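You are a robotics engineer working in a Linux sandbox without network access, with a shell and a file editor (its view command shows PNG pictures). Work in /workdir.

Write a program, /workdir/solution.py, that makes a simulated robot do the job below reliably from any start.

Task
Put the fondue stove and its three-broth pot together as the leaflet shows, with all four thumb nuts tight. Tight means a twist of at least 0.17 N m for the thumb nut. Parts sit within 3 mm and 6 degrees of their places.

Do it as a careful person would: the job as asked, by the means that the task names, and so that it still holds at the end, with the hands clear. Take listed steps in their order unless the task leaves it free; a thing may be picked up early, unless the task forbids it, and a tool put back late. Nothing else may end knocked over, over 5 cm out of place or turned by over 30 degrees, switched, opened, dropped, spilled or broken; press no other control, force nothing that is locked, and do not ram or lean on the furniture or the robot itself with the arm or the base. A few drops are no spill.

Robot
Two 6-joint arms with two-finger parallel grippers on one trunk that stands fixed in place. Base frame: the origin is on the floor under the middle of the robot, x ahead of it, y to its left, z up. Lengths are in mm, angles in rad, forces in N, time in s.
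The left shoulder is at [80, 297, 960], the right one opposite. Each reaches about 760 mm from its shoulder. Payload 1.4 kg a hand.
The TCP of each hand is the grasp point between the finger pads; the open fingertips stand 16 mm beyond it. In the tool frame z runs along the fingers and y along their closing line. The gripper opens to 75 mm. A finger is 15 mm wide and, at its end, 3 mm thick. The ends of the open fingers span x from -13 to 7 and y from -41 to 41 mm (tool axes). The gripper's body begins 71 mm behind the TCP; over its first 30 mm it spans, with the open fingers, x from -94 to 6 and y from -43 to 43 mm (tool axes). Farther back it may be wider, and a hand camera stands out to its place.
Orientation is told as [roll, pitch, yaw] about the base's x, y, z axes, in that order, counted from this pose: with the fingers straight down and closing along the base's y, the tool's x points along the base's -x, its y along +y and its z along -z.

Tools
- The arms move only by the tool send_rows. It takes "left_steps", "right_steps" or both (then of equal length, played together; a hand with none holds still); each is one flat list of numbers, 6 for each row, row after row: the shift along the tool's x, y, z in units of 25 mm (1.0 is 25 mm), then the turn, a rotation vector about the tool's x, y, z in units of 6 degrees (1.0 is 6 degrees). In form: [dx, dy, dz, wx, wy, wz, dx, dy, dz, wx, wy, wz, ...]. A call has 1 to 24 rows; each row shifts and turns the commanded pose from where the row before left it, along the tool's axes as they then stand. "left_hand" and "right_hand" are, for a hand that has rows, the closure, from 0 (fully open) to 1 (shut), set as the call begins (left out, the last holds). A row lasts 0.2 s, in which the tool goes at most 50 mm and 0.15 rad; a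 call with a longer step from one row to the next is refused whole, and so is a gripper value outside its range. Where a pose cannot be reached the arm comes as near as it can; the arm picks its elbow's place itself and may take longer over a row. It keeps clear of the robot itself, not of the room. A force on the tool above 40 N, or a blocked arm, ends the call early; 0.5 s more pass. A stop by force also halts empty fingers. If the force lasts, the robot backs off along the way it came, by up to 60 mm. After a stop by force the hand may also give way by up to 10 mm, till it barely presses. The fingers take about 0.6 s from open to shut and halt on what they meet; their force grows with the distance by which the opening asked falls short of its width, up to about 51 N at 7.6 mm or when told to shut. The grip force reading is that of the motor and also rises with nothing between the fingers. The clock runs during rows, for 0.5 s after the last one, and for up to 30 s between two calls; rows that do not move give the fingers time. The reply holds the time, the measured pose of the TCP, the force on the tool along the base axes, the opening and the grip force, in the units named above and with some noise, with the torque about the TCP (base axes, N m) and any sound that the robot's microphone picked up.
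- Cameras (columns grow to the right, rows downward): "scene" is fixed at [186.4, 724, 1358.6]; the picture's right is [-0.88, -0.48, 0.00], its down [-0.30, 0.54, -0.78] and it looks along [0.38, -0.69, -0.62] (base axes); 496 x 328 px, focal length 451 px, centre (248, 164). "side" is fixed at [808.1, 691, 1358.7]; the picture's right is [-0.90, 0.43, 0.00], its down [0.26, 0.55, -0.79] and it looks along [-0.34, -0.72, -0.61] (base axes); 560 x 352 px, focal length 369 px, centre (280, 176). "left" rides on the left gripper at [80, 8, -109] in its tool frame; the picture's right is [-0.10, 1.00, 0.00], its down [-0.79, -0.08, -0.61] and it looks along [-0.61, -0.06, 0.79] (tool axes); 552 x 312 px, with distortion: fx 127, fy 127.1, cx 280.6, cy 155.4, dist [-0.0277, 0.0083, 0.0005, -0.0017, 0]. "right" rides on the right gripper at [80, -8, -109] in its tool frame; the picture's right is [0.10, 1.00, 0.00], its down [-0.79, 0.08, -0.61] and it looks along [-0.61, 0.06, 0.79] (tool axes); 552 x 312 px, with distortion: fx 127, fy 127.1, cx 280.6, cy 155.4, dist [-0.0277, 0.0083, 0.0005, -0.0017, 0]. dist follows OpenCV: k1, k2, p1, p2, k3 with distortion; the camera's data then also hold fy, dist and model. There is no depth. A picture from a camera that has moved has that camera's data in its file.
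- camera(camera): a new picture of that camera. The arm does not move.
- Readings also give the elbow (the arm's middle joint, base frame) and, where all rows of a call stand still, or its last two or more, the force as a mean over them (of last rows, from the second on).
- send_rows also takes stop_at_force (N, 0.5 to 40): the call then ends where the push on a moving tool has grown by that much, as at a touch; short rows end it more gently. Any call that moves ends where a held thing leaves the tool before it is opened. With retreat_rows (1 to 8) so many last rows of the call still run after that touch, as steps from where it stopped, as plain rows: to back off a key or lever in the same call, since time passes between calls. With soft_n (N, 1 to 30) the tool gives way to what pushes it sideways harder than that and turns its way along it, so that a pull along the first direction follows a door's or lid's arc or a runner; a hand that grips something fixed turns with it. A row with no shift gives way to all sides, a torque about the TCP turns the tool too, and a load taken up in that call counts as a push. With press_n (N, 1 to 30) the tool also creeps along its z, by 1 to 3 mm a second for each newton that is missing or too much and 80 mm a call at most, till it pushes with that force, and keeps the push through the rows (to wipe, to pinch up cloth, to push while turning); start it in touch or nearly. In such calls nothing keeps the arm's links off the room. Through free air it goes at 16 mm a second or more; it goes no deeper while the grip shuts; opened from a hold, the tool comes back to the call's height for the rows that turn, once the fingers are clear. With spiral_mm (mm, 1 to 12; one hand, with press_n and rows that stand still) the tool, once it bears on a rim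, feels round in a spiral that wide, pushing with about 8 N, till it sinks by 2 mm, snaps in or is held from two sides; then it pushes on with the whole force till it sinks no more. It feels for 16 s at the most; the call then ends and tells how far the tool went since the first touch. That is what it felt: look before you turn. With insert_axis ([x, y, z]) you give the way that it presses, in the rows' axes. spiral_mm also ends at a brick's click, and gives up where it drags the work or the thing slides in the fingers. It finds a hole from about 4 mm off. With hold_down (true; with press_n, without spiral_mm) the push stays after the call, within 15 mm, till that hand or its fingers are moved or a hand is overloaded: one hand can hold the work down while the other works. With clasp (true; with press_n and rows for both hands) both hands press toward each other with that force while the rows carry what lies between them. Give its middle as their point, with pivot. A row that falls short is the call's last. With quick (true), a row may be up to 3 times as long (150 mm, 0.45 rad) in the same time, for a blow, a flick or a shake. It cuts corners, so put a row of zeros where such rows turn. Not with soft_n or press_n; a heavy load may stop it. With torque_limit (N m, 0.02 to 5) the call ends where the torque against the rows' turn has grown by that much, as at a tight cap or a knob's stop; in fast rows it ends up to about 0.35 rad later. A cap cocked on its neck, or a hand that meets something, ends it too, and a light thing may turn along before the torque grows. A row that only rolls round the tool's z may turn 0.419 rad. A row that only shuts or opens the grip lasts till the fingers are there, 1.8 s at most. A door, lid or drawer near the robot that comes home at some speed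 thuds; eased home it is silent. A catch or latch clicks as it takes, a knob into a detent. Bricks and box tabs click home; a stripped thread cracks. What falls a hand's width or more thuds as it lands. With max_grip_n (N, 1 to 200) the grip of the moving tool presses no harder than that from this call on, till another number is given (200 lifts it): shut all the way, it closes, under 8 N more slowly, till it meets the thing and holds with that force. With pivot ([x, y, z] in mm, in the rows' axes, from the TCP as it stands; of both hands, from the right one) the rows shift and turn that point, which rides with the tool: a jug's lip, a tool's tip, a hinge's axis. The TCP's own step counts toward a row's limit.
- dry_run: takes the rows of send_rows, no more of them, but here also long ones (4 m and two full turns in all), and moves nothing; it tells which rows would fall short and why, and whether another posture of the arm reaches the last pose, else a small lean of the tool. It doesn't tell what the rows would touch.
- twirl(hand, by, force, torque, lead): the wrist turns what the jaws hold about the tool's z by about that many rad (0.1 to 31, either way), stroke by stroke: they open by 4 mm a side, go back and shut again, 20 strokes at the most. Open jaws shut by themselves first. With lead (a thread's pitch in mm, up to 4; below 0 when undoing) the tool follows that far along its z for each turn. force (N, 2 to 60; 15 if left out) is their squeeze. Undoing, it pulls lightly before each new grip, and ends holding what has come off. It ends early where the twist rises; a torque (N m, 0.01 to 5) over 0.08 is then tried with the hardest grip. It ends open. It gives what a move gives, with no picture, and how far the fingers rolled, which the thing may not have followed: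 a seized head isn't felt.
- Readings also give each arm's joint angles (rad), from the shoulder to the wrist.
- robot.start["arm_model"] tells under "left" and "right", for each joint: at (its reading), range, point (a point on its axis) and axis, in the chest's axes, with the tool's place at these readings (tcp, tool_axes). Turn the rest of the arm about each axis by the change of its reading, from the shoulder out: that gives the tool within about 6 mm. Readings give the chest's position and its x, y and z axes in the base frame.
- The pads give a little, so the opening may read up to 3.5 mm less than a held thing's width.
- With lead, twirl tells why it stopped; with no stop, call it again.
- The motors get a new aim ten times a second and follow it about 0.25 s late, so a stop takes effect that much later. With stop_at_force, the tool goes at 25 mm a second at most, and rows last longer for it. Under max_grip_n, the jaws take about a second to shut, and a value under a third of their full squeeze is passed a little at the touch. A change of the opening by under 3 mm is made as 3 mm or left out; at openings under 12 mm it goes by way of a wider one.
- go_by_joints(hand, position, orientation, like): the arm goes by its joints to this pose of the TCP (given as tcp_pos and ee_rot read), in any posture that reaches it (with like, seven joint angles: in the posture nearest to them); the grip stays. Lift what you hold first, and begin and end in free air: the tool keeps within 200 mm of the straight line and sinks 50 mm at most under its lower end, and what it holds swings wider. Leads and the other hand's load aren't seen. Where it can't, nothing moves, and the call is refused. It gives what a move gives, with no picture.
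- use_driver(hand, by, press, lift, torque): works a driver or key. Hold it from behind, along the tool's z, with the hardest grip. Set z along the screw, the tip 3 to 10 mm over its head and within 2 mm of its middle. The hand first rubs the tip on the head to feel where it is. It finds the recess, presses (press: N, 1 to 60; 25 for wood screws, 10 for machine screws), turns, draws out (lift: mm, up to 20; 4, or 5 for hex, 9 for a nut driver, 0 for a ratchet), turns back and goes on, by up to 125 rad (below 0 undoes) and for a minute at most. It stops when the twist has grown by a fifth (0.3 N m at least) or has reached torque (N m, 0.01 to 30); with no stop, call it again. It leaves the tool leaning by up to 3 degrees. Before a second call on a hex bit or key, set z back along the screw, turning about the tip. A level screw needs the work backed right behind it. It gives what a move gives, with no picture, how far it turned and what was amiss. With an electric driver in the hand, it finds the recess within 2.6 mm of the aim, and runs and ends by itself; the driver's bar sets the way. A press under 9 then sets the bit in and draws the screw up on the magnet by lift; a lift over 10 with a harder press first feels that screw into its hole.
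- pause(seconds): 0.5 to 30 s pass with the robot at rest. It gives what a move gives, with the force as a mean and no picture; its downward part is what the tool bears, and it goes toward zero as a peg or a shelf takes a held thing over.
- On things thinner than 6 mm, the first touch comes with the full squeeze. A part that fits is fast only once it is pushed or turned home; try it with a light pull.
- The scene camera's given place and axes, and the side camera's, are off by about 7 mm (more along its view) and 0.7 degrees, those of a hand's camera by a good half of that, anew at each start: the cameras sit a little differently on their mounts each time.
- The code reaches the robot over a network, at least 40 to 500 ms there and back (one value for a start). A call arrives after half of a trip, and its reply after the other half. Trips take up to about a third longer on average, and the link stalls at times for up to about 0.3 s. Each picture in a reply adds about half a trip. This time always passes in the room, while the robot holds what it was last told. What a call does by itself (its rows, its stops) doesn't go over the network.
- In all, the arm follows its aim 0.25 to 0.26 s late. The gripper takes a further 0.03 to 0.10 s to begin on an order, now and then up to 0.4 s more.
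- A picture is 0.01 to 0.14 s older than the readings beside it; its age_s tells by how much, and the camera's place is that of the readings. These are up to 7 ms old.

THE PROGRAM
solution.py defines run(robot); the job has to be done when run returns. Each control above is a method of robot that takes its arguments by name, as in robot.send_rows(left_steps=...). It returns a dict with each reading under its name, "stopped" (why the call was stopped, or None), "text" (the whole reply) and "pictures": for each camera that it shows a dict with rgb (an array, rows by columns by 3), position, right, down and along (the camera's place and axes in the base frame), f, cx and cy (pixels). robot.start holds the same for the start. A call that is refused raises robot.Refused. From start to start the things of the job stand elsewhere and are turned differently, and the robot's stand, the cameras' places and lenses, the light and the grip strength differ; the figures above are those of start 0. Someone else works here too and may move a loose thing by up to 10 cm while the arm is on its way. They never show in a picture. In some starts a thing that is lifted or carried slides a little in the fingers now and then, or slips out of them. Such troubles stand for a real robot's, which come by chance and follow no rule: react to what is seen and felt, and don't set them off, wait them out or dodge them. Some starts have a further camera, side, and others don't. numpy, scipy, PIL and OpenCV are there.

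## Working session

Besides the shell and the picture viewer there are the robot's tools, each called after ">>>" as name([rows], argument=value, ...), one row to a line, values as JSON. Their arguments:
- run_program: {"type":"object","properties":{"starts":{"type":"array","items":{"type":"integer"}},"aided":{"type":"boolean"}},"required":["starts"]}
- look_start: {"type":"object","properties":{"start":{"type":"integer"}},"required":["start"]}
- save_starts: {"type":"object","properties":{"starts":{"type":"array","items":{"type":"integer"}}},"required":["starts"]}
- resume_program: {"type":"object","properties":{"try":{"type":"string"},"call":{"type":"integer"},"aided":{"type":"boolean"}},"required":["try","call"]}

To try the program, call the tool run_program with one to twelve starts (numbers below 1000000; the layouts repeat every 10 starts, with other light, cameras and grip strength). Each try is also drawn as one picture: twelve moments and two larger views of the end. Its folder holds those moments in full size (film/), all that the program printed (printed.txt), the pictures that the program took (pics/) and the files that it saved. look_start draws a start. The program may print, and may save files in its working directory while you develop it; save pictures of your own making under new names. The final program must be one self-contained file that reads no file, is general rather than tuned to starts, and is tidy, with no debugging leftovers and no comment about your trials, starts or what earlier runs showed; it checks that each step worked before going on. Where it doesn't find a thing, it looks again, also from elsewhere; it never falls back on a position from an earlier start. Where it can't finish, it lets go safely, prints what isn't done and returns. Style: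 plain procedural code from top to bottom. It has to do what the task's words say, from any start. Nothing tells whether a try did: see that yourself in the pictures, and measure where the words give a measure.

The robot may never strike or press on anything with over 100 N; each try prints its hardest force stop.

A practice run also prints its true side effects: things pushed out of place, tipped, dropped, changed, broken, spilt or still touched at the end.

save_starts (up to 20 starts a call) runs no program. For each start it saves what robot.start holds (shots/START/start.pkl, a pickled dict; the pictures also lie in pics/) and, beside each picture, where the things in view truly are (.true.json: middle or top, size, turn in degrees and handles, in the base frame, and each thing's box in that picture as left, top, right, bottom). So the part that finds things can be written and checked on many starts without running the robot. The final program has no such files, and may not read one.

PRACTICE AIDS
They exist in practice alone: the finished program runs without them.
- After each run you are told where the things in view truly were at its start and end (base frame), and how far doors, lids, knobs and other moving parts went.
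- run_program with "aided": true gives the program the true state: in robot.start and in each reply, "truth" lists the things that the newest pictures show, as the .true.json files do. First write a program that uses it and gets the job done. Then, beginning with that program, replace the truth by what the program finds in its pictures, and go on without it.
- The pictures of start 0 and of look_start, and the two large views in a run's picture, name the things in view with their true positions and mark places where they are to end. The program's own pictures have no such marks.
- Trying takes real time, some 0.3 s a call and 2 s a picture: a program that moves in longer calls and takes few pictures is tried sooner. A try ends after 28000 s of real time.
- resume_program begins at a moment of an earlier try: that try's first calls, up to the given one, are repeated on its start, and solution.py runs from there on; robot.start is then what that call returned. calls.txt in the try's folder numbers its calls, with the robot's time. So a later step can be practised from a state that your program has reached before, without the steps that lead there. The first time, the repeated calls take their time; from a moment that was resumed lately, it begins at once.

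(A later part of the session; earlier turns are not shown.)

```bash
cd /workdir; wc -l runs/012_start*/notes.txt; grep -v "stroke\|hover\| at \| width\| shut" runs/012_start6/notes.txt | cut -c1-150 | head -150
```

```text
  313 runs/012_start4/notes.txt
  533 runs/012_start6/notes.txt
  190 runs/012_start9/notes.txt
 1036 total
15 survey bas53 pot30 rin68 tin59 cov45 cup61 snu53 gua37 dis42 leg46 leg45 leg40 leg39 nut46 nut46 nut45 nut39 div46
15 fit dish [499.3 -52.] left cost 3.7 tilt 25
18   regain dish 0.64 0.63
20   regain dish 0.58 0.58
23   regain dish 0.57 0.56
25   regain dish 0.58 0.56
25  lifted dish 0.58/210 [0.3 -0.4 -0. 0. 0.1 -0.1] 3.2 [0.9, 0.3, -2.4]
28   regain dish 0.59 0.60
28   regain base 0.63 0.71
28  over dish 0.59/191 base 0.63/203 [-1. 1.5 21.1 0.4 0.3 2.]
30   regain dish 0.66 0.66
30   regain base 0.60 0.66
39  peck dish 0.66/189 [0. 0.] [-1.5 1.2 0.7] [-1.8 1.5 -1.5] [0.4 0.5 -0.3]
51  peck dish 0.66/189 [0. 0.] [0.6 0.7 2.6] [-1.9 -0.2 -2.6] [0.3 0.4 -0.5]
66  peck dish 0.66/189 [0. 0.] [2.7 -2.7 7.] [0.2 -2. -5.3] [-0.1 0.1 -0.7]
69  down [-0.7 -2.4 -1.3 0.1 0.7 -0.6] [-4.9, 5.0, 12.3]
73   regain base 0.50 0.75
73   regain dish 0.48 0.74
73  left dish 0.74/177 [0.8 0.2 1.3 0.5 0. -8.3] base 0.77/246 [497.2 -50.6 0.1]
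73 fit cup [497.8 -50.4] right cost 3.0 tilt 20
85  lifted cup 1.00/58 [-0.1 0. 0. -0.2 1.7 -0.] 56.8 [0.7, -0.7, -2.4]
88  over cup 0.92/42 base 0.80/223 [-2.3 1.2 24.3 -0.1 0. 0.4]
103  peck cup 0.83/36 [0. 0.] [-0.4 -0.4 2.6] [1.6 1.8 -5.7] [-0.2 0.4 0.]
106  down [1.7 1.7 -1. -0.4 1.1 -0.1] [-6.2, -4.5, 13.1]
110   regain cup 0.51 0.86
110  left cup 0.86/37 [2.3 1.4 -4.8 -0.3 3.5 -4.5] base 0.80/258 [497. -52.2 -0.1]
110 TROUBLE the cup doesn't sit in its place
110 fit cup [497.5 -52.] right cost 5.4 tilt 20
116 TROUBLE the grip on the cup is not right
119 fit cup [497.2 -51.9] right cost 5.8 tilt 40
121   regain cup 0.53 0.60
123   regain cup 0.41 0.59
128   regain cup 0.00 0.73
130   regain cup 0.58 0.68
130  lifted cup 0.58/57 [-0.7 -3. 0.5 1.5 0.7 5.2] 54.8 [0.8, 0.3, -3.1]
132   regain cup 0.45 0.83
132  over cup 0.83/34 base 0.92/219 [2.1 -16.7 25.3 -1.8 -3.4 -7.1]
143  peck cup 0.96/51 [0. 0.] [-2.9 -0. 1.2] [1.9 0.8 1.1] [0.2 0.1 0.]
154  peck cup 0.96/51 [0. 0.] [0.5 -0.5 3.5] [2.2 1.8 -1.2] [-0.2 0.3 0.1]
163  peck cup 0.96/51 [0. 0.] [-2.3 -1.4 0.9] [1.2 1.3 0.4] [-0.2 -0.1 0.2]
177  peck cup 0.94/41 [-0.2 -0.2] [-0.5 -0.4 2.6] [-0.1 2.1 -6.5] [0.5 1. -0.2]
179  down [0.4 2.7 -0.5 0.6 1. -0.4] [-1.8, -0.7, 7.2]
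183  left cup 0.73/37 [1.3 3. -0.4 -0.5 1.9 -0.2] base 0.89/253 [496.9 -51.2 -0.1]
183 TROUBLE the cup doesn't sit in its place
183 fit cup [497.4 -51.] right cost 5.1 tilt 40
185   find near pot 0.14 [0. 0.] lean 0
187   find near pot 0.14 [0. 0.] lean 0
192  lifted cup 0.92/49 [-0.5 0.3 -0.8 0.6 -0. -0.8] 56.8 [1.2, -0.7, -2.3]
194  over cup 1.00/47 base 0.91/227 [-0.7 0.2 24. 0.1 -0.2 -0.1]
205  peck cup 0.98/21 [0. 0.] [-0.3 -0.3 2.4] [1. 3.2 -5.8] [0.1 0.7 0.4]
207  down [0.5 3.2 -0.4 -0. 1.3 0.5] [-3.9, -2.9, 12.1]
211  left cup 0.72/40 [2.2 1.8 -0.1 -1.1 1.5 0.5] base 0.91/268 [496.9 -51.8 -0.1]
211 fit tin [498.8 -50.4] right cost 2.3 tilt 25
220  lifted tin 0.76/92 [-0.2 0.2 0. -0. -0.3 0.] 48.8 [0.2, -0.5, -2.3]
222  over tin 0.78/88 base 0.85/221 [2.5 0.9 42.3 0.4 -0. -0.]
236  peck tin 0.80/86 [0. 0.] [-0.8 -0.4 2.7] [1.4 1.4 -7.] [-0.5 0.6 -0.1]
240  down [2.4 0.7 0.6 0.2 -0.1 0.2] [-2.8, -0.7, 1.5]
244  left tin 0.77/74 [0.4 1.4 1.1 1. 0.3 0.2] base 0.84/253 [496.5 -54.2 -0.3]
244 fit cover [497.9 -52.7] left cost 2.2 tilt 35
247   find near snuffer 0.60 [-4.7 12.7] lean 0
254  lifted cover 0.80/64 [-0.1 -0.2 -0.2 0.3 0.1 -0.2] 56.8 [0.1, -0.1, -2.5]
256   regain base 0.67 0.73
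256  over cover 0.89/66 base 0.67/223 [-1.5 -3.6 29. 0.4 -0.4 -1.4]
271  peck cover 0.93/66 [0. 0.] [-0.8 1.3 1.1] [0.7 -1.9 -6.6] [0.1 0.3 0.]
278  down [2.6 -3. -1.7 -0.2 -0.2 0.1] [-3.8, 3.6, 4.5]
282  left cover 0.95/75 [3.3 -2.6 -0.3 -0.5 -0.2 -0.] base 0.71/233 [495.2 -50.7 -0.7]
282 TROUBLE the cover doesn't sit in its place
282 fit cover [496.1 -49.6] left cost 3.0 tilt 35
291  lifted cover 0.92/65 [0.7 -0.1 -0.3 0.4 -0.8 -0.3] 56.8 [0.9, -0.4, -2.1]
293  over cover 0.87/66 base 0.76/214 [2.6 -0.7 32.6 0.2 0. 0.3]
299  peck cover 0.98/66 [0. 0.] [-0.1 0.1 3.2] [2.4 -2.2 2.1] [-0.1 -0.4 0.1]
312  peck cover 0.98/66 [0. 0.] [0.7 -1.1 2.9] [0.5 -0.3 -6.5] [0.5 -0.2 0.]
319  down [4.1 -3.2 -1.7 -0.4 -0.3 -0.] [-4.7, 4.2, 4.4]
323   regain base 0.70 0.70
323  left cover 0.97/72 [2.8 -4. -0.8 -0.9 -0.2 -0.] base 0.70/236 [496.5 -50. -0.2]
323 TROUBLE the cover doesn't sit in its place
323 fit cover [497.5 -48.9] right cost 3.2 tilt 25
334   regain cover 0.70 0.62
334  lifted cover 0.70/73 [0.9 0.1 -1.8 0.4 0.8 0.1] 56.8 [0.5, 0.0, -3.3]
336  over cover 0.80/76 base 0.82/215 [-2.9 0.1 29.6 -0. -1. 0.8]
347  peck cover 0.94/68 [0. 0.] [-0.1 -0.3 3.7] [-0. 0.7 -4.5] [-0.5 0.3 0.1]
351  down [1.3 0.8 -0. -0.1 0. -0.] [-5.5, -3.3, -0.5]
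355  left cover 0.97/74 [0.4 0.3 -0.3 0.2 -0.5 -0.] base 0.83/217 [495.5 -51.6 -0.3]
355 fit snuffer [496.5 -50.6] right cost 3.5 tilt 40
357   regain snuffer 0.46 0.26
359   regain snuffer 0.50 0.37
362   regain snuffer 0.36 0.43
364  lifted snuffer 0.86/52 [-0.7 -0. -0.1 0. -1.5 -0.1] 14.4 [-0.1, -1.0, -1.9]
367  over snuffer 0.97/48 base 0.89/206 [1.8 -0.5 26.3 0.7 -0. -0.5]
381  peck snuffer 0.76/48 [0. 0.] [-0.6 0.3 2.8] [1.7 0.9 -2.9] [-0.3 -0.2 -0.1]
384  down [2.9 1.8 -0.4 -0.1 -0. -0.1] [-5.5, -4.9, 9.2]
388  left snuffer 0.91/57 [1.4 1.2 -0.1 -0. 0.2 0.] base 0.90/208 [496. -53.1 -0.4]
388 fit leg [563.5 13.4] left cost 1.3 tilt 45
398  lifted leg 0.90/58 [0.4 -0.3 -0.7 -0.2 -0.4 -0.2] 20.8 [0.8, 0.1, -2.7]
400  over leg 0.85/57 base 0.78/178 [1.6 0.1 119.2 -0.2 0.8 -0.1]
415  peck leg 0.87/56 [0. 0.] [-0.6 0.5 2.] [1.2 -0.4 -6.8] [0.1 0.3 0.2]
422  down [1.2 -0.8 -1.9 -0. 0. 0.1] [-6.9, 4.0, 4.9]
426  left leg 0.97/67 [2.1 -1.6 -0.9 -0.4 -0.3 -0.] base 0.71/172 [496. -50.5 -0.6]
426 fit leg [562.4 -118.2] right cost 1.2 tilt 45
437  lifted leg 0.90/44 [-0.7 0.3 -1.1 0. 0.2 -0.1] 19.6 [-0.9, 0.4, -2.0]
440  over leg 0.88/55 base 0.80/92 [-2.3 -0.7 123.2 -0.1 -0.1 -0.1]
454  peck leg 0.90/54 [0. 0.] [0.2 -0.1 3.8] [0.6 -0.3 -1.5] [-0.4 0.5 0.2]
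463  peck leg 0.90/54 [-0.8 0.2] [-2.8 -1. 0.7] [0.7 -0.6 -6.2] [-0.4 0.4 0.1]
469  down [2.4 0.9 0.6 -0.1 -0. -0.] [-6.6, -1.5, 6.5]
473  left leg 0.97/79 [2. 0.1 0.2 -0.2 -0.9 -0.] base 0.91/73 [495.5 -51.6 -0.]
473 fit leg [428.6 15.4] left cost 1.0 tilt 30
483  lifted leg 0.96/53 [-0.2 -0.3 -1. -0. -0.1 -0.] 20.8 [-0.1, 0.8, -1.9]
485  over leg 0.74/41 base 0.81/164 [1.9 -2.2 116.5 0.6 0.1 0.1]
499  peck leg 0.76/43 [0. 0.] [0.9 -2.2 5.4] [0.9 -1.3 -6.3] [0.7 0.8 -0.3]
505  down [0. -0.5 -1.1 0.5 0.7 0.3] [-5.7, 4.6, 9.6]
509  left leg 0.89/54 [1. 0.1 -0.2 -0.1 -0.5 0.3] base 0.85/154 [496.3 -51.3 -0.3]
509 fit leg [428.9 -117.9] right cost 1.0 tilt 40
520  lifted leg 0.91/51 [-1.7 0.2 -1. -0.2 0.2 0.4] 20.8 [-0.6, -0.5, -1.0]
522  over leg 0.90/41 base 0.94/146 [1.2 0.5 125.7 0.7 -0.5 0.2]
532  peck leg 0.94/47 [0. 0.] [-0.1 -0.3 2.9] [0.6 0.7 -6.3] [-1.2 1.6 -0.3]
537  down [0.9 -1.5 -0.1 -1. 0.6 -0.3] [-11.7, -5.2, 16.4]
541  left leg 0.98/54 [1.4 0.3 -0.1 0.2 -0.7 -0.2] base 0.94/160 [496.2 -52. -0.1]
541 fit ring [496.2 -52.] left cost 1.1 tilt 30
551  lifted ring 0.94/219 [0.7 0.5 -0. 0.3 0.1 -0.1] 18.4 [-0.2, 0.5, -3.8]
553  over ring 0.95/203 base 0.89/92 [-3.8 0.5 34.3 1.1 0.7 -0.5]
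563  peck ring 0.96/204 [0. 0.] [-0.2 -0.4 3.] [-0.4 0.1 -6.] [0.7 0.8 -0.]
567  down [-0.1 -0.7 1.7 -0.2 0.3 0.2] [-1.3, 0.3, 1.5]
571  left ring 0.88/258 [0.4 -0.6 1.4 -0.1 -0.2 -0.] base 0.92/79 [495.8 -50.2 -0.5]
571 fit nut [563.4 16.2] right cost 1.6 tilt 40
582   regain nut 0.70 0.90
584  lifted nut 0.85/29 [-0.7 -1. 0.2 -4.2 -2.3 -8.2] 23.6 [0.2, 0.6, -2.1]
586  over nut 0.76/28 base 0.88/60 [-0.4 3.1 25.9 -0.2 -0.6 0.4]
597  peck nut 0.97/24 [0. 0.] [-1.1 -0.4 1.8] [2.9 0.4 1.3] [0.3 -0.4 0.1]
609  peck nut 0.97/24 [0. 0.] [-0.8 -1.9 1.2] [1.7 1.5 -5.6] [-0.5 -0.2 0.3]
611  down [1.9 0.6 -2.1 -0.8 0.1 0.3] [-3.9, -2.7, 5.7]
615  left nut 1.00/43 [2. 1. -0.7 -0.4 0.5 0.3] base 0.95/46 [496.1 -51.9 -0.4]
615 tighten left span 100 tilt 45 cost 4.8
619   seen 0.0 nut 0.84/40 [69.2 68. 113.6] base 0.87/38 [495.7 -50.9 -0.3]
629   regain nut 0.67 0.50
629   seen 0.6 nut 0.67/36 [67.5 67.4 114.4] base 0.75/130 [495. -50.8 -0.3]
638   regain nut 0.55 0.29
638   seen 1.1 nut 0.55/35 [67.6 67.4 113.8] base 0.76/128 [495.6 -50.5 -0.3]
647   regain nut 0.28 0.36
647   seen 1.7 nut 0.28/37 [67.6 67.5 113.1] base 0.77/126 [495.4 -50.6 -0.4]
656   regain nut 0.42 0.57
656   seen 2.2 nut 0.57/24 [67.8 59.6 107.] base 0.80/130 [495.4 -49.9 -0.2]
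660 STOP stopped in row 6 (left hand): the torque grew by the amount asked; the commanded pose is now the measured one
666 STOP stopped in row 5 (left hand): the torque grew by the amount asked; the commanded pose is now the measured one
669  tight 2.26 nut 0.13/33 [67.8 59.6 106.9]
669 fit nut [561.5 -117.7] right cost 1.7 tilt 40
681  lifted nut 0.96/29 [0.1 0.5 -0.3 -0.2 -0.3 -0.] 23.6 [-0.4, -0.7, -2.6]
683  over nut 0.93/30 base 0.95/40 [-1.2 -0.1 26.7 -0.2 0.7 1.]
699  peck nut 0.96/28 [0. 0.] [-1. -0.2 4.9] [1.7 -0.1 -4.2] [-0.6 0.3 -0.8]
701  down [1.8 -0.5 -0.4 -0.6 0.3 -1.] [-3.5, -1.2, 12.3]
705  left nut 0.95/43 [1.5 -2.1 0. -0.9 0.6 -1.2] base 1.00/29 [497. -48.8 -0.4]
```

```bash
cd /workdir; grep -v "hover\| at \| width\| shut\|regain" runs/012_start6/notes.txt | awk '$1>=615' | sed 's/; the commanded pose is now the measured one//; s/stopped in row//' | cut -c1-130 | awk '$2=="stroke"{printf "%s|",$3" "$4" "$6; next} {print}' | head -170
```

```text
615  left nut 1.00/43 [2. 1. -0.7 -0.4 0.5 0.3] base 0.95/46 [496.1 -51.9 -0.4]
615 tighten left span 100 tilt 45 cost 4.8
619   seen 0.0 nut 0.84/40 [69.2 68. 113.6] base 0.87/38 [495.7 -50.9 -0.3]
100 23.6 0.12|100 24.0 0.04|629   seen 0.6 nut 0.67/36 [67.5 67.4 114.4] base 0.75/130 [495. -50.8 -0.3]
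99 24.0 0.06|99 23.6 0.1|638   seen 1.1 nut 0.55/35 [67.6 67.4 113.8] base 0.76/128 [495.6 -50.5 -0.3]
100 23.6 0.08|100 24.0 0.07|647   seen 1.7 nut 0.28/37 [67.6 67.5 113.1] base 0.77/126 [495.4 -50.6 -0.4]
100 24.0 0.06|100 23.6 0.07|656   seen 2.2 nut 0.57/24 [67.8 59.6 107.] base 0.80/130 [495.4 -49.9 -0.2]
660 STOP  6 (left hand): the torque grew by the amount asked
14 24.4 -0.03|666 STOP  5 (left hand): the torque grew by the amount asked
2 24.0 0.01|669  tight 2.26 nut 0.13/33 [67.8 59.6 106.9]
669 fit nut [561.5 -117.7] right cost 1.7 tilt 40
681  lifted nut 0.96/29 [0.1 0.5 -0.3 -0.2 -0.3 -0.] 23.6 [-0.4, -0.7, -2.6]
683  over nut 0.93/30 base 0.95/40 [-1.2 -0.1 26.7 -0.2 0.7 1.]
699  peck nut 0.96/28 [0. 0.] [-1. -0.2 4.9] [1.7 -0.1 -4.2] [-0.6 0.3 -0.8]
701  down [1.8 -0.5 -0.4 -0.6 0.3 -1.] [-3.5, -1.2, 12.3]
705  left nut 0.95/43 [1.5 -2.1 0. -0.9 0.6 -1.2] base 1.00/29 [497. -48.8 -0.4]
705 tighten right span 120 tilt 35 cost 4.0
707   seen 0.0 nut 0.88/42 [67.3 -68.7 115.4] base 0.88/78 [496.2 -52. -0.2]
119 24.0 0.07|713   seen 0.3 nut 0.95/38 [67.5 -68.5 114.6] base 0.89/54 [495.7 -51. -0.1]
119 24.0 0.09|719   seen 0.7 nut 0.89/36 [67.6 -68.4 114.2] base 0.87/53 [495.8 -51. -0.2]
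119 24.0 0.06|725   seen 1.0 nut 0.92/39 [67.6 -68.3 113.7] base 0.85/54 [495.7 -50.5 -0.3]
119 23.6 0.02|731   seen 1.3 nut 0.93/36 [67.7 -68.3 113.5] base 0.87/54 [495.3 -50.6 -0.2]
119 23.6 0.06|737   seen 1.7 nut 0.92/38 [67.7 -68.2 113.] base 0.91/54 [495.5 -51.2 -0.3]
119 23.6 0.02|743   seen 2.0 nut 0.96/37 [67.8 -68.2 112.6] base 0.87/53 [495.7 -51. -0.4]
119 23.6 0.08|749   seen 2.3 nut 0.97/37 [67.8 -68.1 112.2] base 0.87/54 [495.7 -51.3 -0.4]
119 23.6 0.03|755   seen 2.6 nut 0.96/38 [67.9 -68.1 111.8] base 0.92/55 [495.8 -51.2 -0.4]
119 23.6 0.08|761   seen 3.0 nut 0.97/37 [67.9 -68.1 111.5] base 0.92/55 [495.8 -51.2 -0.4]
119 23.6 0.06|767   seen 3.3 nut 0.96/39 [68. -68.1 111.1] base 0.87/54 [495.8 -51.4 -0.4]
119 23.6 0.08|773   seen 3.6 nut 0.97/36 [68. -68.1 110.7] base 0.81/56 [495.9 -51.5 -0.4]
119 23.6 0.12|779   seen 4.0 nut 0.96/36 [68. -68.1 110.3] base 0.85/56 [496.2 -51.7 -0.4]
119 23.6 0.03|785   seen 4.3 nut 0.90/39 [68.1 -68.1 109.9] base 0.83/56 [496.4 -51.7 -0.4]
118 23.6 0.05|791   seen 4.6 nut 0.95/40 [68.1 -68.1 109.6] base 0.81/56 [496.1 -51.4 -0.4]
119 23.6 0.04|797   seen 5.0 nut 0.97/41 [68.1 -68.2 109.2] base 0.81/56 [496.2 -51.2 -0.4]
119 23.6 0.05|803   seen 5.3 nut 1.00/25 [68.2 -68.1 108.8] base 0.83/56 [496.1 -51.2 -0.4]
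119 23.6 0.03|809   seen 5.6 nut 0.97/31 [68.2 -68.2 108.4] base 0.83/57 [496.2 -51.2 -0.4]
119 24.0 0.07|815   seen 5.9 nut 0.90/28 [68.2 -68.1 108.2] base 0.88/59 [496.1 -50.8 -0.4]
818 STOP  6 (right hand): the torque grew by the amount asked
22 24.0 -0.13|118 24.0 0.27|829   seen 6.3 nut 0.95/27 [68.2 -68.2 107.8] base 0.86/57 [496.2 -51. -0.3]
832 STOP  4 (right hand): the torque grew by the amount asked
15 23.6 -0.25|837 STOP  11 (right hand): the torque grew by the amount asked
13 23.6 -0.22|840  tight 6.41 nut 0.96/37 [67.6 -67.8 108.6]
840 fit nut [429.7 15.3] left cost 1.4 tilt 20
852  lifted nut 0.99/30 [-1.3 -0.2 2.3 -0. -0.3 -0.3] 23.2 [0.4, 0.5, -2.9]
854  over nut 1.00/29 base 0.86/97 [4.3 1.1 14.4 0.9 1.8 -0.1]
869  peck nut 0.97/27 [0. 0.] [1.2 -2. 6.7] [-0.2 -0.3 -5.7] [0.6 1.4 0.1]
871  down [-0.4 0.1 -2. 0.7 1.8 0.1] [-5.4, 3.7, 6.0]
875  left nut 1.00/38 [0.3 -0.8 -0.7 0.5 1.5 0.1] base 0.94/101 [495.3 -51. -0.3]
875 tighten left span 120 tilt 20 cost 3.1
877   seen 0.0 nut 0.99/43 [-67.4 67.1 114.7] base 0.97/98 [495.3 -50.7 -0.2]
120 24.0 0.04|883   seen 0.3 nut 0.83/44 [-67.6 67.2 114.8] base 0.92/97 [495.2 -50.5 -0.1]
120 24.0 0.03|889   seen 0.7 nut 0.85/43 [-67.6 67.2 114.4] base 0.89/96 [495.5 -51.1 -0.1]
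120 24.0 0.04|895   seen 1.0 nut 0.71/44 [-67.6 67.1 114.1] base 0.90/99 [495.5 -50.8 -0.]
120 23.6 0.05|901   seen 1.3 nut 0.87/42 [-67.6 67.1 113.8] base 0.90/96 [495.7 -51.4 -0.1]
120 23.6 0.05|907   seen 1.7 nut 0.85/43 [-67.6 67.1 113.5] base 0.92/96 [495.7 -51.4 -0.1]
120 23.6 0.09|913   seen 2.0 nut 0.90/43 [-67.6 67. 113.] base 0.87/96 [495.7 -51.3 -0.1]
120 23.6 0.0|919   seen 2.3 nut 0.83/44 [-67.6 67. 112.5] base 0.89/95 [495.7 -52.1 -0.1]
120 23.6 0.06|925   seen 2.7 nut 0.86/44 [-67.6 67. 112.2] base 0.92/96 [495.6 -51.8 -0.]
120 23.6 0.04|931   seen 3.0 nut 0.82/42 [-67.6 66.9 112.1] base 0.92/94 [496.4 -52.1 0.]
120 23.6 0.09|937   seen 3.3 nut 0.88/44 [-67.6 66.9 111.6] base 0.89/98 [496. -51.8 -0.]
120 23.6 0.04|943   seen 3.7 nut 0.93/45 [-67.6 66.9 111.1] base 0.91/97 [495.9 -51.7 -0.1]
120 23.6 0.04|949   seen 4.0 nut 0.92/44 [-67.6 66.8 110.7] base 0.89/96 [496. -52. -0.]
120 23.6 0.03|955   seen 4.3 nut 0.88/45 [-67.6 66.8 110.3] base 0.90/97 [496. -52.1 -0.]
120 23.6 0.08|961   seen 4.7 nut 0.92/44 [-67.6 66.8 110.] base 0.92/96 [496.3 -52.4 -0.1]
120 23.6 0.04|967   seen 5.0 nut 0.83/43 [-67.6 66.7 109.6] base 0.90/97 [496. -52.2 -0.]
120 23.6 0.05|973   seen 5.3 nut 0.99/43 [-67.7 66.6 109.3] base 0.92/97 [496. -52.1 -0.1]
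119 23.6 0.09|980   seen 5.7 nut 0.92/42 [-67.7 66.6 108.8] base 0.87/98 [495.7 -52.6 -0.]
120 23.6 0.14|986   seen 6.0 nut 0.95/39 [-67.7 66.6 108.5] base 0.91/97 [495.7 -52.8 -0.1]
989 STOP  4 (left hand): the torque grew by the amount asked
15 24.0 -0.15|118 24.0 0.28|1000   seen 6.4 nut 0.96/33 [-67.7 66.5 108.2] base 0.89/94 [496.4 -52.2 -0.1]
1003 STOP  4 (left hand): the torque grew by the amount asked
10 24.0 -0.13|1009 STOP  7 (left hand): the torque grew by the amount asked
8 24.0 -0.02|1012  tight 6.41 nut 0.84/35 [-67.6 67. 109.1]
1012 fit nut [428.5 -117.2] left cost 1.8 tilt 40
1023  lifted nut 0.58/26 [-1.2 -0.1 0.7 0.3 -0.2 -0.9] 23.6 [0.8, -0.3, -2.7]
1024 STOP  12 (left hand): the held thing left the tool
1024 TROUBLE a part slipped out of the left hand
1028   find near nut 0.53 [-15.3 7.3] lean 0
1028 fit nut [428.5 -117.] right cost 1.5 tilt 35
1042  lifted nut 0.99/29 [0.2 0.6 0.2 -0.1 0.9 -0.1] 23.6 [0.5, 1.3, -2.7]
1044  over nut 0.94/28 base 0.94/99 [11.3 -5.2 27.4 1.1 -0.8 -0.5]
1058  peck nut 0.93/30 [0. 0.] [0.7 -1. 3.6] [1.7 0. 3.8] [-0.1 -0.4 0.]
1069  peck nut 0.93/30 [-0.2 0.] [0.7 -1.1 3.5] [-1.3 -1.4 -0.1] [-0.3 0.2 -0.1]
1080  peck nut 0.93/30 [0. 0.2] [-0. -0.6 3.2] [-0.2 -0.8 -0.6] [-0.3 0. -0.2]
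1096  peck nut 0.97/30 [0. 0.8] [1. -0.2 3.2] [2.1 1.2 -1.1] [-0.5 0.5 0.3]
1109  peck nut 0.97/30 [0. 0.8] [2.9 1.7 5.7] [-0.5 1.4 -1.4] [-0.4 1.3 0.6]
1120  peck nut 0.97/30 [0. 0.2] [0.4 0.3 3.8] [-0.5 1.6 -1.4] [-0.6 1.1 0.5]
1135  peck nut 0.97/30 [0. 0.] [-0.1 1. 3.6] [0.2 1.8 -1.6] [0.5 2. 0.2]
1147  peck nut 0.97/30 [0. 0.] [-1.7 -0.2 3.] [0.1 1.5 -2.] [0.6 2. 0.]
1157  peck nut 0.97/30 [0. -0.2] [0.4 -0.3 2.8] [-1.5 0.3 -2.] [0.9 2.5 -0.6]
1173  peck nut 1.00/28 [0.2 -0.2] [0.9 -1.1 3.4] [0.5 0.3 -2.3] [-0.3 1.1 0.2]
1175  down [0.5 1. 1.5 -0.2 1.8 0.3] [-5.8, -4.1, 14.6]
1179  left nut 0.10/40 [1. 1.2 3.3 0.2 1.4 0.2] base 0.95/103 [496.2 -52.1 -0.4]
1179 TROUBLE the nut doesn't sit in its place
1188   search [('nut', np.float64(0.36), [430.0, -117.0, 864.0])]
1194   search [('nut', np.float64(0.36), [430.0, -117.0, 864.0])]
1200   search [('nut', np.float64(0.4), [430.0, -117.0, 864.0])]
1206   search [('nut', np.float64(0.36), [431.0, -117.0, 864.0])]
1212   search [('nut', np.float64(0.37), [535.0, -168.0, 746.0])]
1212 relay pot [349.9 188.] right cost 2.2 tilt 30
1223  lifted pot 0.53/159 [0.7 1.4 0.3 -0.1 -0.3 3.9] 4.4 [0.2, 0.4, -7.0]
1234  parked pot 0.57/165 [-2.1 -1.6 0. 0. 0. -1.3]
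1234 fit nut [429.4 -117.7] right cost 2.3 tilt 45
1236   find near guard 0.13 [0. 0.] lean 0
1238   find near guard 0.19 [0. 0.] lean 0
1245  lifted nut 0.83/27 [1. -0.1 -1.9 0. 0.9 0.1] 23.6 [1.6, 0.6, -1.8]
1247  over nut 0.82/23 base 0.95/120 [-1.2 0.1 24.8 1.4 -0.8 0.5]
1259  peck nut 0.86/22 [0. 0.] [0.5 1.6 4.1] [0.7 1.1 0.1] [1.2 0.9 -0.]
1269  peck nut 0.86/22 [-0.2 -0.5] [-1. -1.4 1.3] [0.1 -0.5 -5.7] [-0.2 1. -0.4]
1273  down [-0.6 0.9 -5.6 -0.4 1.9 -0.2] [-4.6, -4.1, 6.7]
1277  left nut 0.89/38 [-0.4 0.3 -5.7 -0.2 1.7 -0.2] base 0.95/106 [498. -52.3 -0.7]
1277 TROUBLE the nut doesn't sit in its place
1280 fit nut [430.2 -118.5] right cost 1.9 tilt 20
1289  lifted nut 1.00/29 [-0.8 0.6 -1.4 0.2 -0.9 -0.4] 23.2 [0.6, -0.4, -1.5]
1291  over nut 1.00/28 base 0.96/100 [-0.8 6.9 20.3 -0. 0.8 -3.]
1303  peck nut 1.00/27 [0. 0.] [2.6 1.3 3.8] [1.8 1. -0.8] [0.1 0.5 0.2]
1311  peck nut 1.00/27 [0. 0.] [0.4 0.3 2.5] [-0.1 0.1 0.5] [0.2 0.3 0.3]
1318  peck nut 1.00/27 [-0.2 -1.] [-0.5 -1.2 2.4] [-0.2 -1.5 1.] [0.4 0.6 0.]
1336  peck nut 0.89/28 [0. 1.] [0. 0.5 2.9] [-0.4 1.9 -6.5] [-0.4 1.4 0.1]
1340  down [-0.8 1.6 -6.9 -0.8 2.5 0.1] [-1.7, -1.9, 6.8]
1344  left nut 1.00/32 [-0.4 -0.2 -6.2 -0.8 1.8 0.3] base 0.97/101 [496.6 -55.3 1.6]
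1344 TROUBLE the nut doesn't sit in its place
1347 fit nut [431.6 -124.2] right cost 2.2 tilt 40
1356  lifted nut 0.67/24 [-0.9 0.5 -2.2 0.5 0.5 -0.5] 23.2 [0.2, -0.1, -2.7]
1358  over nut 0.75/18 base 0.95/116 [0.3 -0.5 20.7 -0.4 -0.4 -0.]
1372  peck nut 0.82/17 [0. 0.] [5.3 1.2 7.] [0. 1.2 0.7] [1.7 0.3 0.2]
1380  peck nut 0.82/17 [0. -0.5] [-1.1 -2.4 0.8] [2. -0.1 1.3] [0.8 0.1 0.]
1389  peck nut 0.82/17 [0. -0.5] [-2.9 -0.8 0.8] [0.3 0.6 0.3] [1.7 0.2 0.2]
1399  peck nut 0.93/18 [-0.2 -0.8] [0.1 -0.9 2.9] [0.9 0.4 0.3] [0. 0.3 -0.1]
1410  peck nut 0.93/18 [-0.2 -1.] [1.8 0.4 4.9] [1.7 0.1 0.3] [0.4 -0.8 -0.3]
1421  peck nut 0.93/18 [-0.2 -1.] [-0.5 -0.8 3.] [1. 0. -0.3] [-0.1 0.3 -0.4]
1435  peck nut 0.96/20 [-0.5 -1.] [1.6 0.4 4.8] [0.4 0.5 -0.6] [0.1 0.6 0.1]
1445  peck nut 0.96/20 [-0.5 -1.] [-0.5 -1.1 3.8] [-0.7 0.6 -1.1] [0.7 1.5 0.1]
1456  peck nut 0.96/20 [-0.2 -1.2] [0.4 -1.5 2.7] [0.1 -0.8 -0.5] [0.4 1.7 0.1]
1472  peck nut 0.84/18 [-0.5 -1.5] [-0. -1.6 3.] [-0.8 -0.3 -0.2] [0.3 0.4 0.1]
1480  peck nut 0.84/18 [-0.2 -2.] [-0.2 -2.2 3.4] [-0.7 -1.2 -0.4] [0.9 0.9 -0.]
1490  peck nut 0.84/18 [0.2 -2.2] [-1.9 -3.4 0.8] [1.5 -1.9 -0.4] [0.7 0.7 -0.2]
1502  peck nut 0.94/20 [0. 2.5] [-0.3 2.7 2.7] [-0.5 3.3 -6.1] [-0.4 1.7 0.4]
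1505  down [-1. 3.1 -4.1 -0.6 2.5 0.4] [-3.0, -1.0, 6.2]
1509  left nut 0.90/39 [-0.3 -0.1 -5.2 -1.5 1.4 0.5] base 0.95/101 [497.2 -54.8 1.5]
1509 TROUBLE the nut doesn't sit in its place
1512 fit nut [432.1 -123.6] right cost 2.3 tilt 50
1521  lifted nut 0.75/22 [-0.8 0. -1.3 -0.1 -1.2 0.] 23.2 [0.0, -0.4, -2.8]
1523  over nut 0.73/22 base 0.96/125 [-0.7 -3.4 19.5 0.8 0.5 0.]
1534  peck nut 0.83/20 [0. 0.] [0.4 0. 3.1] [-0.3 0.4 -5.5] [-0.3 1.2 0.1]
1538  down [-0.6 0.9 -5.4 -0.2 2.2 -0.] [-4.1, -4.0, 8.7]
1542  left nut 0.93/39 [-0.3 0.1 -5.2 -1.2 1.5 0.] base 0.97/108 [495.4 -56.3 1.1]
1542 TROUBLE the nut doesn't sit in its place
1545 fit nut [429.8 -124.6] right cost 2.5 tilt 65
1554  lifted nut 0.80/17 [-1.1 0.4 -0.5 0. -0.9 -0.1] 23.6 [-0.2, 0.2, -2.6]
1556  over nut 0.83/17 base 0.94/106 [0.1 -0.2 22.4 -0.2 -0.3 -0.1]
1567  peck nut 0.81/17 [0. 0.] [0.9 -0.2 3.4] [0.2 1.4 1.6] [0.7 -0.6 0.5]
1572  peck nut 0.81/17 [0. -0.2] [-0.2 -0.3 2.5] [1.8 0.4 1.9] [0.6 -0.6 0.4]
1575  peck nut 0.81/17 [-0.2 -0.5] [0. -0.6 2.9] [1.7 0.2 2.] [0.5 -0.6 0.3]
1586  peck nut 0.75/17 [-0.2 -0.5] [-1.3 -0.4 2.1] [1.3 -0. 1.7] [0.2 0.8 0.2]
1593  peck nut 0.75/17 [-0.5 -0.5] [-0.7 -0.5 3.2] [0.5 0.3 1.6] [0.2 0.2 0.1]
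1600  peck nut 0.75/17 [-0.5 -0.8] [-0.7 -0.8 2.8] [0.3 0.2 1.4] [0.4 0.6 0.4]
1611  peck nut 0.75/17 [-0.8 -1.] [-0.8 -1.3 2.7] [1. -1.4 1.2] [0.1 0.4 -0.3]
1622  peck nut 0.75/17 [-0.8 -1.] [-0.2 -1.4 3.2] [0.6 -0.2 0.8] [0.4 0.5 0.1]
1626  peck nut 0.75/17 [-1. -1.] [-0.9 -0.6 2.4] [0.1 -0.1 0.8] [0.5 0.3 0.3]
1638  peck nut 0.75/17 [-1. -1.2] [-1.5 -1.1 2.6] [0.4 -1. 1.2] [0.2 0.3 0.]
1644  peck nut 0.75/17 [-1.2 -1.] [-1.3 -1.4 2.9] [-0.2 -1.5 1.4] [0.2 0.3 -0.1]
1653  peck nut 0.75/17 [-1.2 -0.5] [-1. -0.5 2.9] [0.3 0. 1.3] [0.2 -0.1 0.1]
1665  peck nut 0.78/16 [-1.5 -0.5] [-1.6 -1.6 2.5] [-0.2 -0.1 1.2] [0.6 1.1 -0.]
1670  peck nut 0.78/16 [-1.5 -1.] [-1.5 -1. 2.3] [-1. 0.1 0.7] [1. 0.9 0.3]
1680  peck nut 0.78/16 [-1.5 -1.8] [-1.9 -2.1 2.] [1. -2.5 1.9] [0.5 0.4 -0.5]
1693  peck nut 0.75/16 [-1.5 -1.5] [-0.7 -0.7 3.7] [0.3 -1.2 1.1] [0.4 0.4 0.]
1703  peck nut 0.75/16 [-1.5 -1.8] [-2. -1.6 3.] [0.5 -2.1 1.2] [0.2 0.2 -0.2]
1714  peck nut 0.75/16 [-1.5 -1.5] [-2. -1.7 2.3] [-0.1 -1.5 1.4] [0.2 -0. -0.]
1715 TROUBLE the nut doesn't go into its seat
1730  parked nut 0.87/39 [-1.7 -0.5 -0.1 0. -0. -0.]
```

```bash
cd /workdir; cat show.py; grep -v "hover\| at \| width\| shut\|regain" runs/012_start6/notes.txt | awk '$1>1730' | cut -c1-130 | grep -v peck; ls runs/012_start6/film | head -20
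```

```text
# show.py run scale cols n[:l,t,r,b] ...   overlays of the believed scene on the pictures of calls n (crop in the turned picture); n- = no overlay
exec(open('dev.py').read())
run,s,cols=sys.argv[1],float(sys.argv[2]),int(sys.argv[3]);run=os.path.basename(glob.glob(f'runs/{run}*')[0])
L=loadlog(run);S=pickle.load(open(f'runs/{run}/seen.pkl','rb'));ims=[];crop=None
def logged(n):
    v=make_view(next(iter(L[n][2]['pictures'].values())));v['pose']=S[n]['pose']
    return v,[dict(kind=k,pose=P,shape=SHAPES[k] if k!='finger' else FINGERS[1 if y>0 else -1]) for k,P,_,_,y in S[n]['things']]
for a in sys.argv[4:]:
    a,_,c=a.partition(':');n=max(k for k in S if k<=int(a.rstrip('-')));crop=[int(int(x)*s) for x in c.split(',')] if c else crop
    v,T=logged(n);im=draw(v,None if a[-1]=='-' else T,s)
    if crop: im=im[crop[1]:crop[3],crop[0]:crop[2]].copy()
    cv2.putText(im,str(n),(3,14),0,.5,(0,255,255));ims.append(im)
grid(ims,cols)
1732   find near guard 0.18 [0. 0.] lean 0
1740  lifted nut 0.89/26 [0.7 -0.2 0.4 -0.2 -0.2 0.1] 23.2 [-0.4, 0.4, -3.4]
1742  over nut 0.82/26 base 0.98/85 [1.7 -1.9 20.8 -0.7 -1.4 0.1]
1757  down [-0.5 -1.3 -7.7 -1.9 2.2 0.2] [-3.0, -1.6, 6.9]
1761  left nut 0.98/23 [-0.5 -1.1 -5.2 -1. 1.6 0.6] base 0.99/85 [494.1 -59.8 0.8]
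1761 TROUBLE the nut doesn't sit in its place
1764 fit nut [428. -127.7] right cost 2.9 tilt 35
1776  lifted nut 0.86/28 [-1.2 -0.3 0.9 -0. -0.5 -0.4] 24.0 [-0.5, 0.8, -2.8]
1778  over nut 0.88/28 base 0.95/103 [1.8 1.9 21.6 -0.2 -0.3 -0.2]
1914  down [2. 2.5 -8.2 -1.3 2.2 0.4] [-4.8, -2.8, 5.1]
1918  left nut 0.97/25 [0.4 1.1 -7. -1.8 0.7 0.5] base 0.99/100 [495.1 -58.3 0.8]
1918 TROUBLE the nut doesn't sit in its place
00_0s.png
01_106s.png
02_175s.png
03_335s.png
04_510s.png
05_879s.png
06_1082s.png
07_1485s.png
08_1830s.png
09_2505s.png
10_2924s.png
11_3299s.png
```

View /workdir/runs/012_start6/film.png

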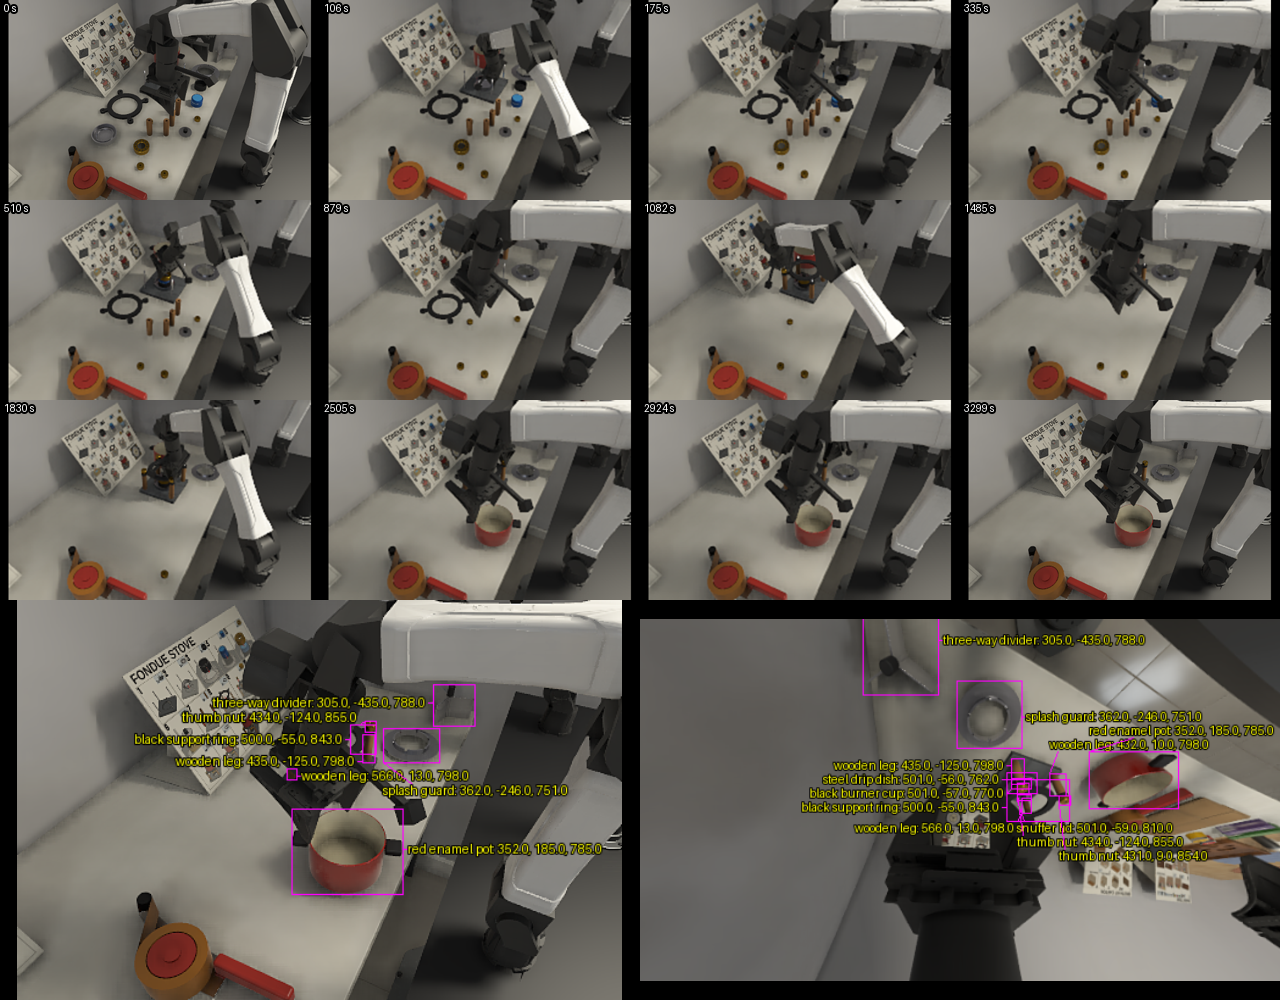

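```bash
cd /workdir; export OMP_NUM_THREADS=1; python show.py 012_start6 3 4 619-:216,110,336,215 629 647 656 1173- 1179- 1269- 1277- 1336- 1344- 1012- 1023-
```

```text
(no output)
```

View /workdir/v/m.png

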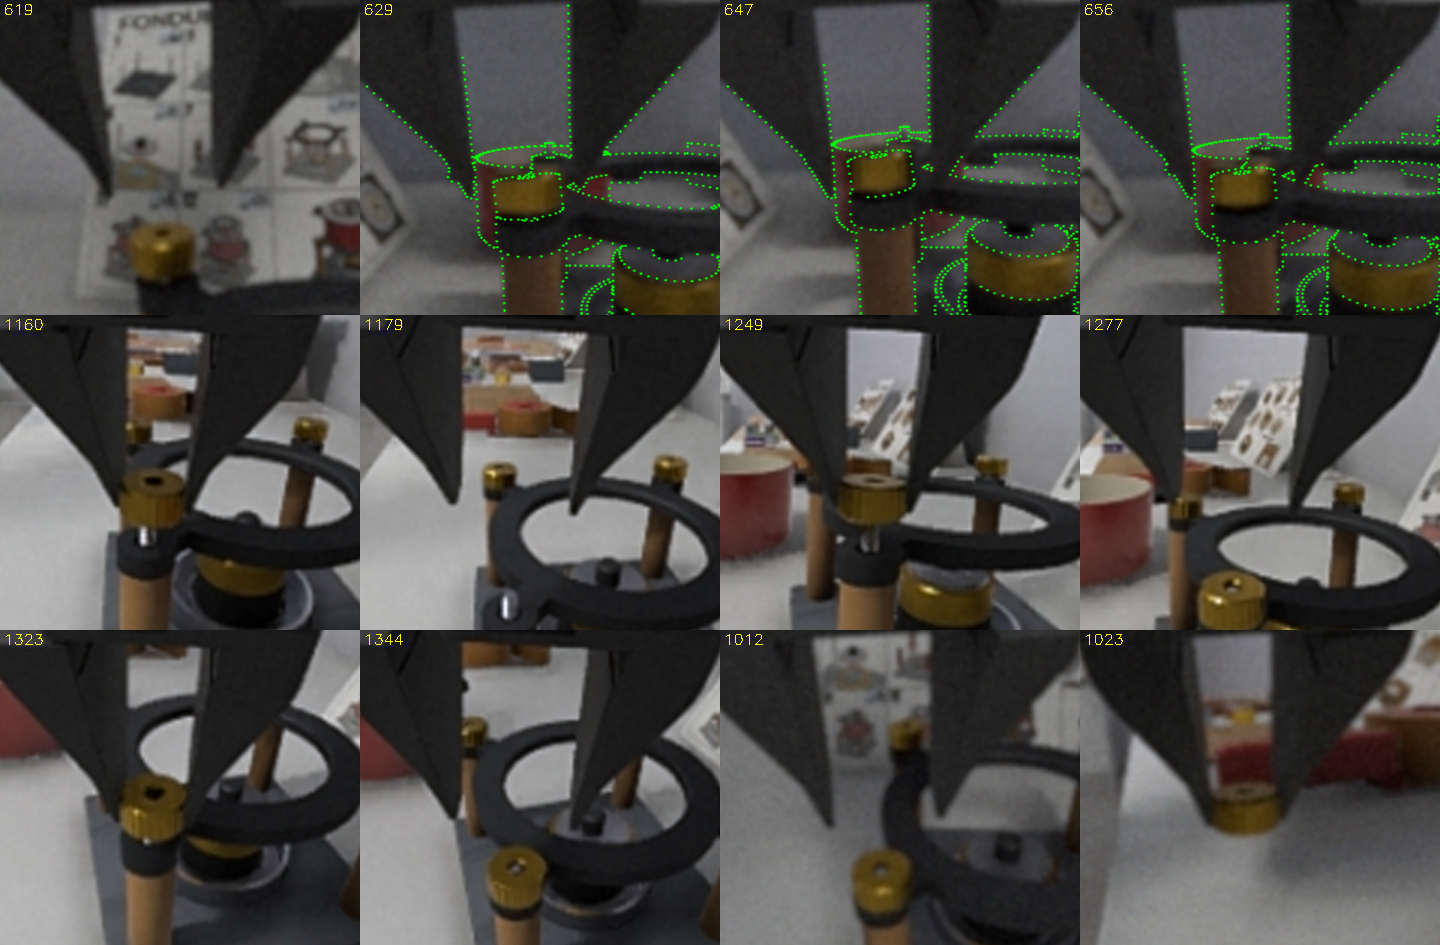

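```bash
cd /workdir; cat > nt.sh <<'E'
# nt.sh run from to [extra grep -v pattern]: compact notes
grep -v "hover\| at \| width\| shut\|regain\|stroke\|  seen\|lifted\|over ${4:+\|$4}" runs/$1*/notes.txt | awk -v a=${2:-0} -v b=${3:-99999} '$1>=a && $1<=b' | sed 's/; the commanded pose is now the measured one//; s/stopped in row//; s/np.float64//g; s/\. / /g; s/\.\]/]/g' | awk '$2=="peck"{n++; next} $2=="down"{printf "[%d pecks] ", n; n=0; next} {print}' | cut -c1-125
E
bash nt.sh 012_start9; bash nt.sh 012_start4 0 99999 "left " | head -70
```

```text
15 survey bas51 pot35 rin65 tin57 cov47 cup55 snu59 gua28 dis45 leg52 leg49 leg46 leg44 nut50 nut47 nut40 nut32 div40
15 fit dish [507.3 -102.7] left cost 3.9 tilt 45
[4 pecks] 72  left dish 0.64/144 [1.1 -1.2 0.2 -0.2 0.2 -0.3] base 0.79/251 [506.3 -101.2 -0.3]
72 fit cup [507 -102.1] right cost 3.0 tilt 20
79   find near guard 0.12 [0 0] lean 0
[1 pecks] 104  left cup 0.52/26 [0.6 0.3 0.1 -0.4 1.3 0.1] base 0.75/262 [506.2 -102.8 -0.3]
104 fit tin [507.2 -103.1] right cost 2.3 tilt 25
[2 pecks] 143  left tin 0.67/75 [1 0.2 1.8 0.3 -0.8 -0.1] base 0.72/236 [505.4 -103.1 -0.5]
[0 pecks] 192   find near snuffer 0.20 [0 0] lean 0
194   find near snuffer 0.21 [0 0] lean 0
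[0 pecks] 223 fit snuffer [505.1 -103.9] right cost 3.3 tilt 20
235 STOP  4 (right hand): the held thing left the tool
235 TROUBLE a part slipped out of the right hand
239   find near snuffer 0.78 [19.3 26] lean 0
239 fit snuffer [505.4 -102.2] right cost 3.4 tilt 30
242   find near snuffer 0.41 [0 0] lean 0
242 TROUBLE the snuffer has moved
252   search [('snuffer', (0.52), [359.0, 129.0, 751.0])]
252 fit snuffer [506.1 -101.8] right cost 3.3 tilt 40
[4 pecks] 315  left snuffer 0.90/62 [0.3 -0.2 -0.1 -0.4 0 -0.1] base 0.74/227 [505.4 -103.9 -0.6]
315 fit leg [573.1 -37.5] right cost 1.3 tilt 45
316 REACH  row 18 (row 18: the arm would meet the other arm; short by 25.0 mm and 0.017 rad)
317 REACH  row 5 (row 5: the arm would meet the other arm; short by 27.0 mm and 0.017 rad)
318 REACH  row 5 (row 5: the arm would meet the other arm; short by 27.0 mm and 0.017 rad)
318 TROUBLE the right hand falls short
321 fit leg [573.1 -37.5] right cost 1.5 tilt 50
[1 pecks] 366  left leg 0.95/76 [5.8 3.5 -1 0.1 -0.5 -0] base 0.60/72 [504.7 -103.6 -0.5]
366 TROUBLE the leg doesn't sit in its place
369 fit leg [572.3 -37.1] right cost 1.5 tilt 40
[1 pecks] 405  left leg 0.87/57 [7 8.1 -2.9 1.9 -1.7 1] base 0.85/71 [478.9 -116.3 3.7]
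405 TROUBLE the leg doesn't sit in its place
408 fit leg [541.5 -45.1] right cost 1.5 tilt 40
420   find near base 0.17 [0 0] lean 0
420 TROUBLE the base has moved
435  parked leg 0.61/79 [2.6 -4.6 0 -0 -0 0]
442   search [('base', (0.17), [467.0, -105.0, 749.0])]
448   search [('base', (0.15), [467.0, -105.0, 749.0])]
454   search [('base', (0.14), [469.0, -105.0, 749.0])]
460   search [('base', (0.17), [469.0, -105.0, 749.0])]
466   search [('base', (0.13), [469.0, -105.0, 749.0])]
466 fit leg [515.1 -22.6] left cost 1.9 tilt 45
15 survey bas47 pot38 rin65 tin63 cov54 cup68 snu40 gua31 dis20 leg52 leg50 leg48 leg45 nut53 nut51 nut49 nut46 div50
21   search [('dish', (0.28), [0.0, 0.0, 10.0])]
27   search [('dish', (0.27), [0.0, 0.0, 10.0])]
33   search [('dish', (0.2), [0.0, 0.0, 10.0])]
39   search [('dish', (0.23), [0.0, 0.0, 10.0])]
45   search [('dish', (0.25), [698.0, 280.0, 750.0])]
48   find near snuffer 0.28 [0 0] lean 0
50   find near snuffer 0.33 [0 0] lean 0
[2 pecks] 77 fit cup [608.3 -85.3] right cost 3.3 tilt 40
91 TROUBLE a part slipped out of the right hand
95   find near cup 0.72 [36.7 -0.7] lean 0
95 fit cup [608.2 -85.9] right cost 3.4 tilt 40
97   find near snuffer 0.14 [0 0] lean 0
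[1 pecks] 125 draw base 675 [608.3 -88.8 740 0 0 1.4]
128   find near snuffer 0.07 [0 0] lean 0
138   find near guard 0.12 [0 0] lean 0
140   find near guard 0.16 [0 0] lean 0
151  drawn base 0.94/200 [-40.6 0.3 1] [567.9 -87.3 740 -0 0 -0.7]
151 fit tin [569 -87.7] right cost 2.4 tilt 35
154   find near snuffer 0.13 [0 0] lean 0
158   find near snuffer 0.14 [0 0] lean 0
[4 pecks] [0 pecks] 273   find near snuffer 0.17 [0 0] lean 0
275   find near snuffer 0.13 [0 0] lean 0
275   find near guard 0.08 [0 0] lean 0
[0 pecks] 305   find near snuffer 0.16 [0 0] lean 0
307   find near snuffer 0.14 [0 0] lean 0
[0 pecks] 336   find near snuffer 0.23 [0 0] lean 0
336   find near snuffer 0.23 [0 0] lean 0
336 TROUBLE the snuffer has moved
345   search [('snuffer', (0.44), [722.0, 334.0, 751.0])]
351   search [('snuffer', (0.42), [722.0, 335.0, 751.0])]
357   search [('snuffer', (0.41), [722.0, 335.0, 751.0])]
363   search [('snuffer', (0.39), [722.0, 335.0, 751.0])]
369   search [('snuffer', (0.39), [501.0, 328.0, 751.0])]
376   find near pot 0.14 [0 0] lean 0
398  parked snuffer 0.83/66 [-2.1 2.1 -0 0 0 -0]
398 fit snuffer [567.2 -87.3] right cost 3.2 tilt 40
[1 pecks] 433 fit leg [633.9 -21.8] right cost 1.6 tilt 55
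[8 pecks] 538 fit leg [631.6 -154.5] right cost 1.5 tilt 40
[1 pecks] [1 pecks] 613 TROUBLE the leg doesn't sit in its place
[2 pecks] [5 pecks] [7 pecks] 823 fit nut [620.2 -7.5] right cost 2.0 tilt 45
[14 pecks] 1001 TROUBLE the nut doesn't sit in its place
1004 fit nut [620.9 -8.1] right cost 3.5 tilt 45
[1 pecks] 1039 TROUBLE the nut doesn't sit in its place
1042 fit nut [620.2 -10.5] right cost 3.7 tilt 45
1042 TROUBLE there is no way for the right hand
1045 TROUBLE there is no way for the right hand
1048 TROUBLE there is no way for the right hand
1048 TROUBLE there is no way for the right hand
1048 fit nut [620.2 -10.5] right cost 4.6 tilt 50
1048 TROUBLE there is no way for the right hand
1048 fit nut [620.2 -10.5] right cost 4.7 tilt 50
1048 TROUBLE there is no way for the right hand
1048 TROUBLE there is no way for the right hand
1048 TROUBLE there is no way for the right hand
```

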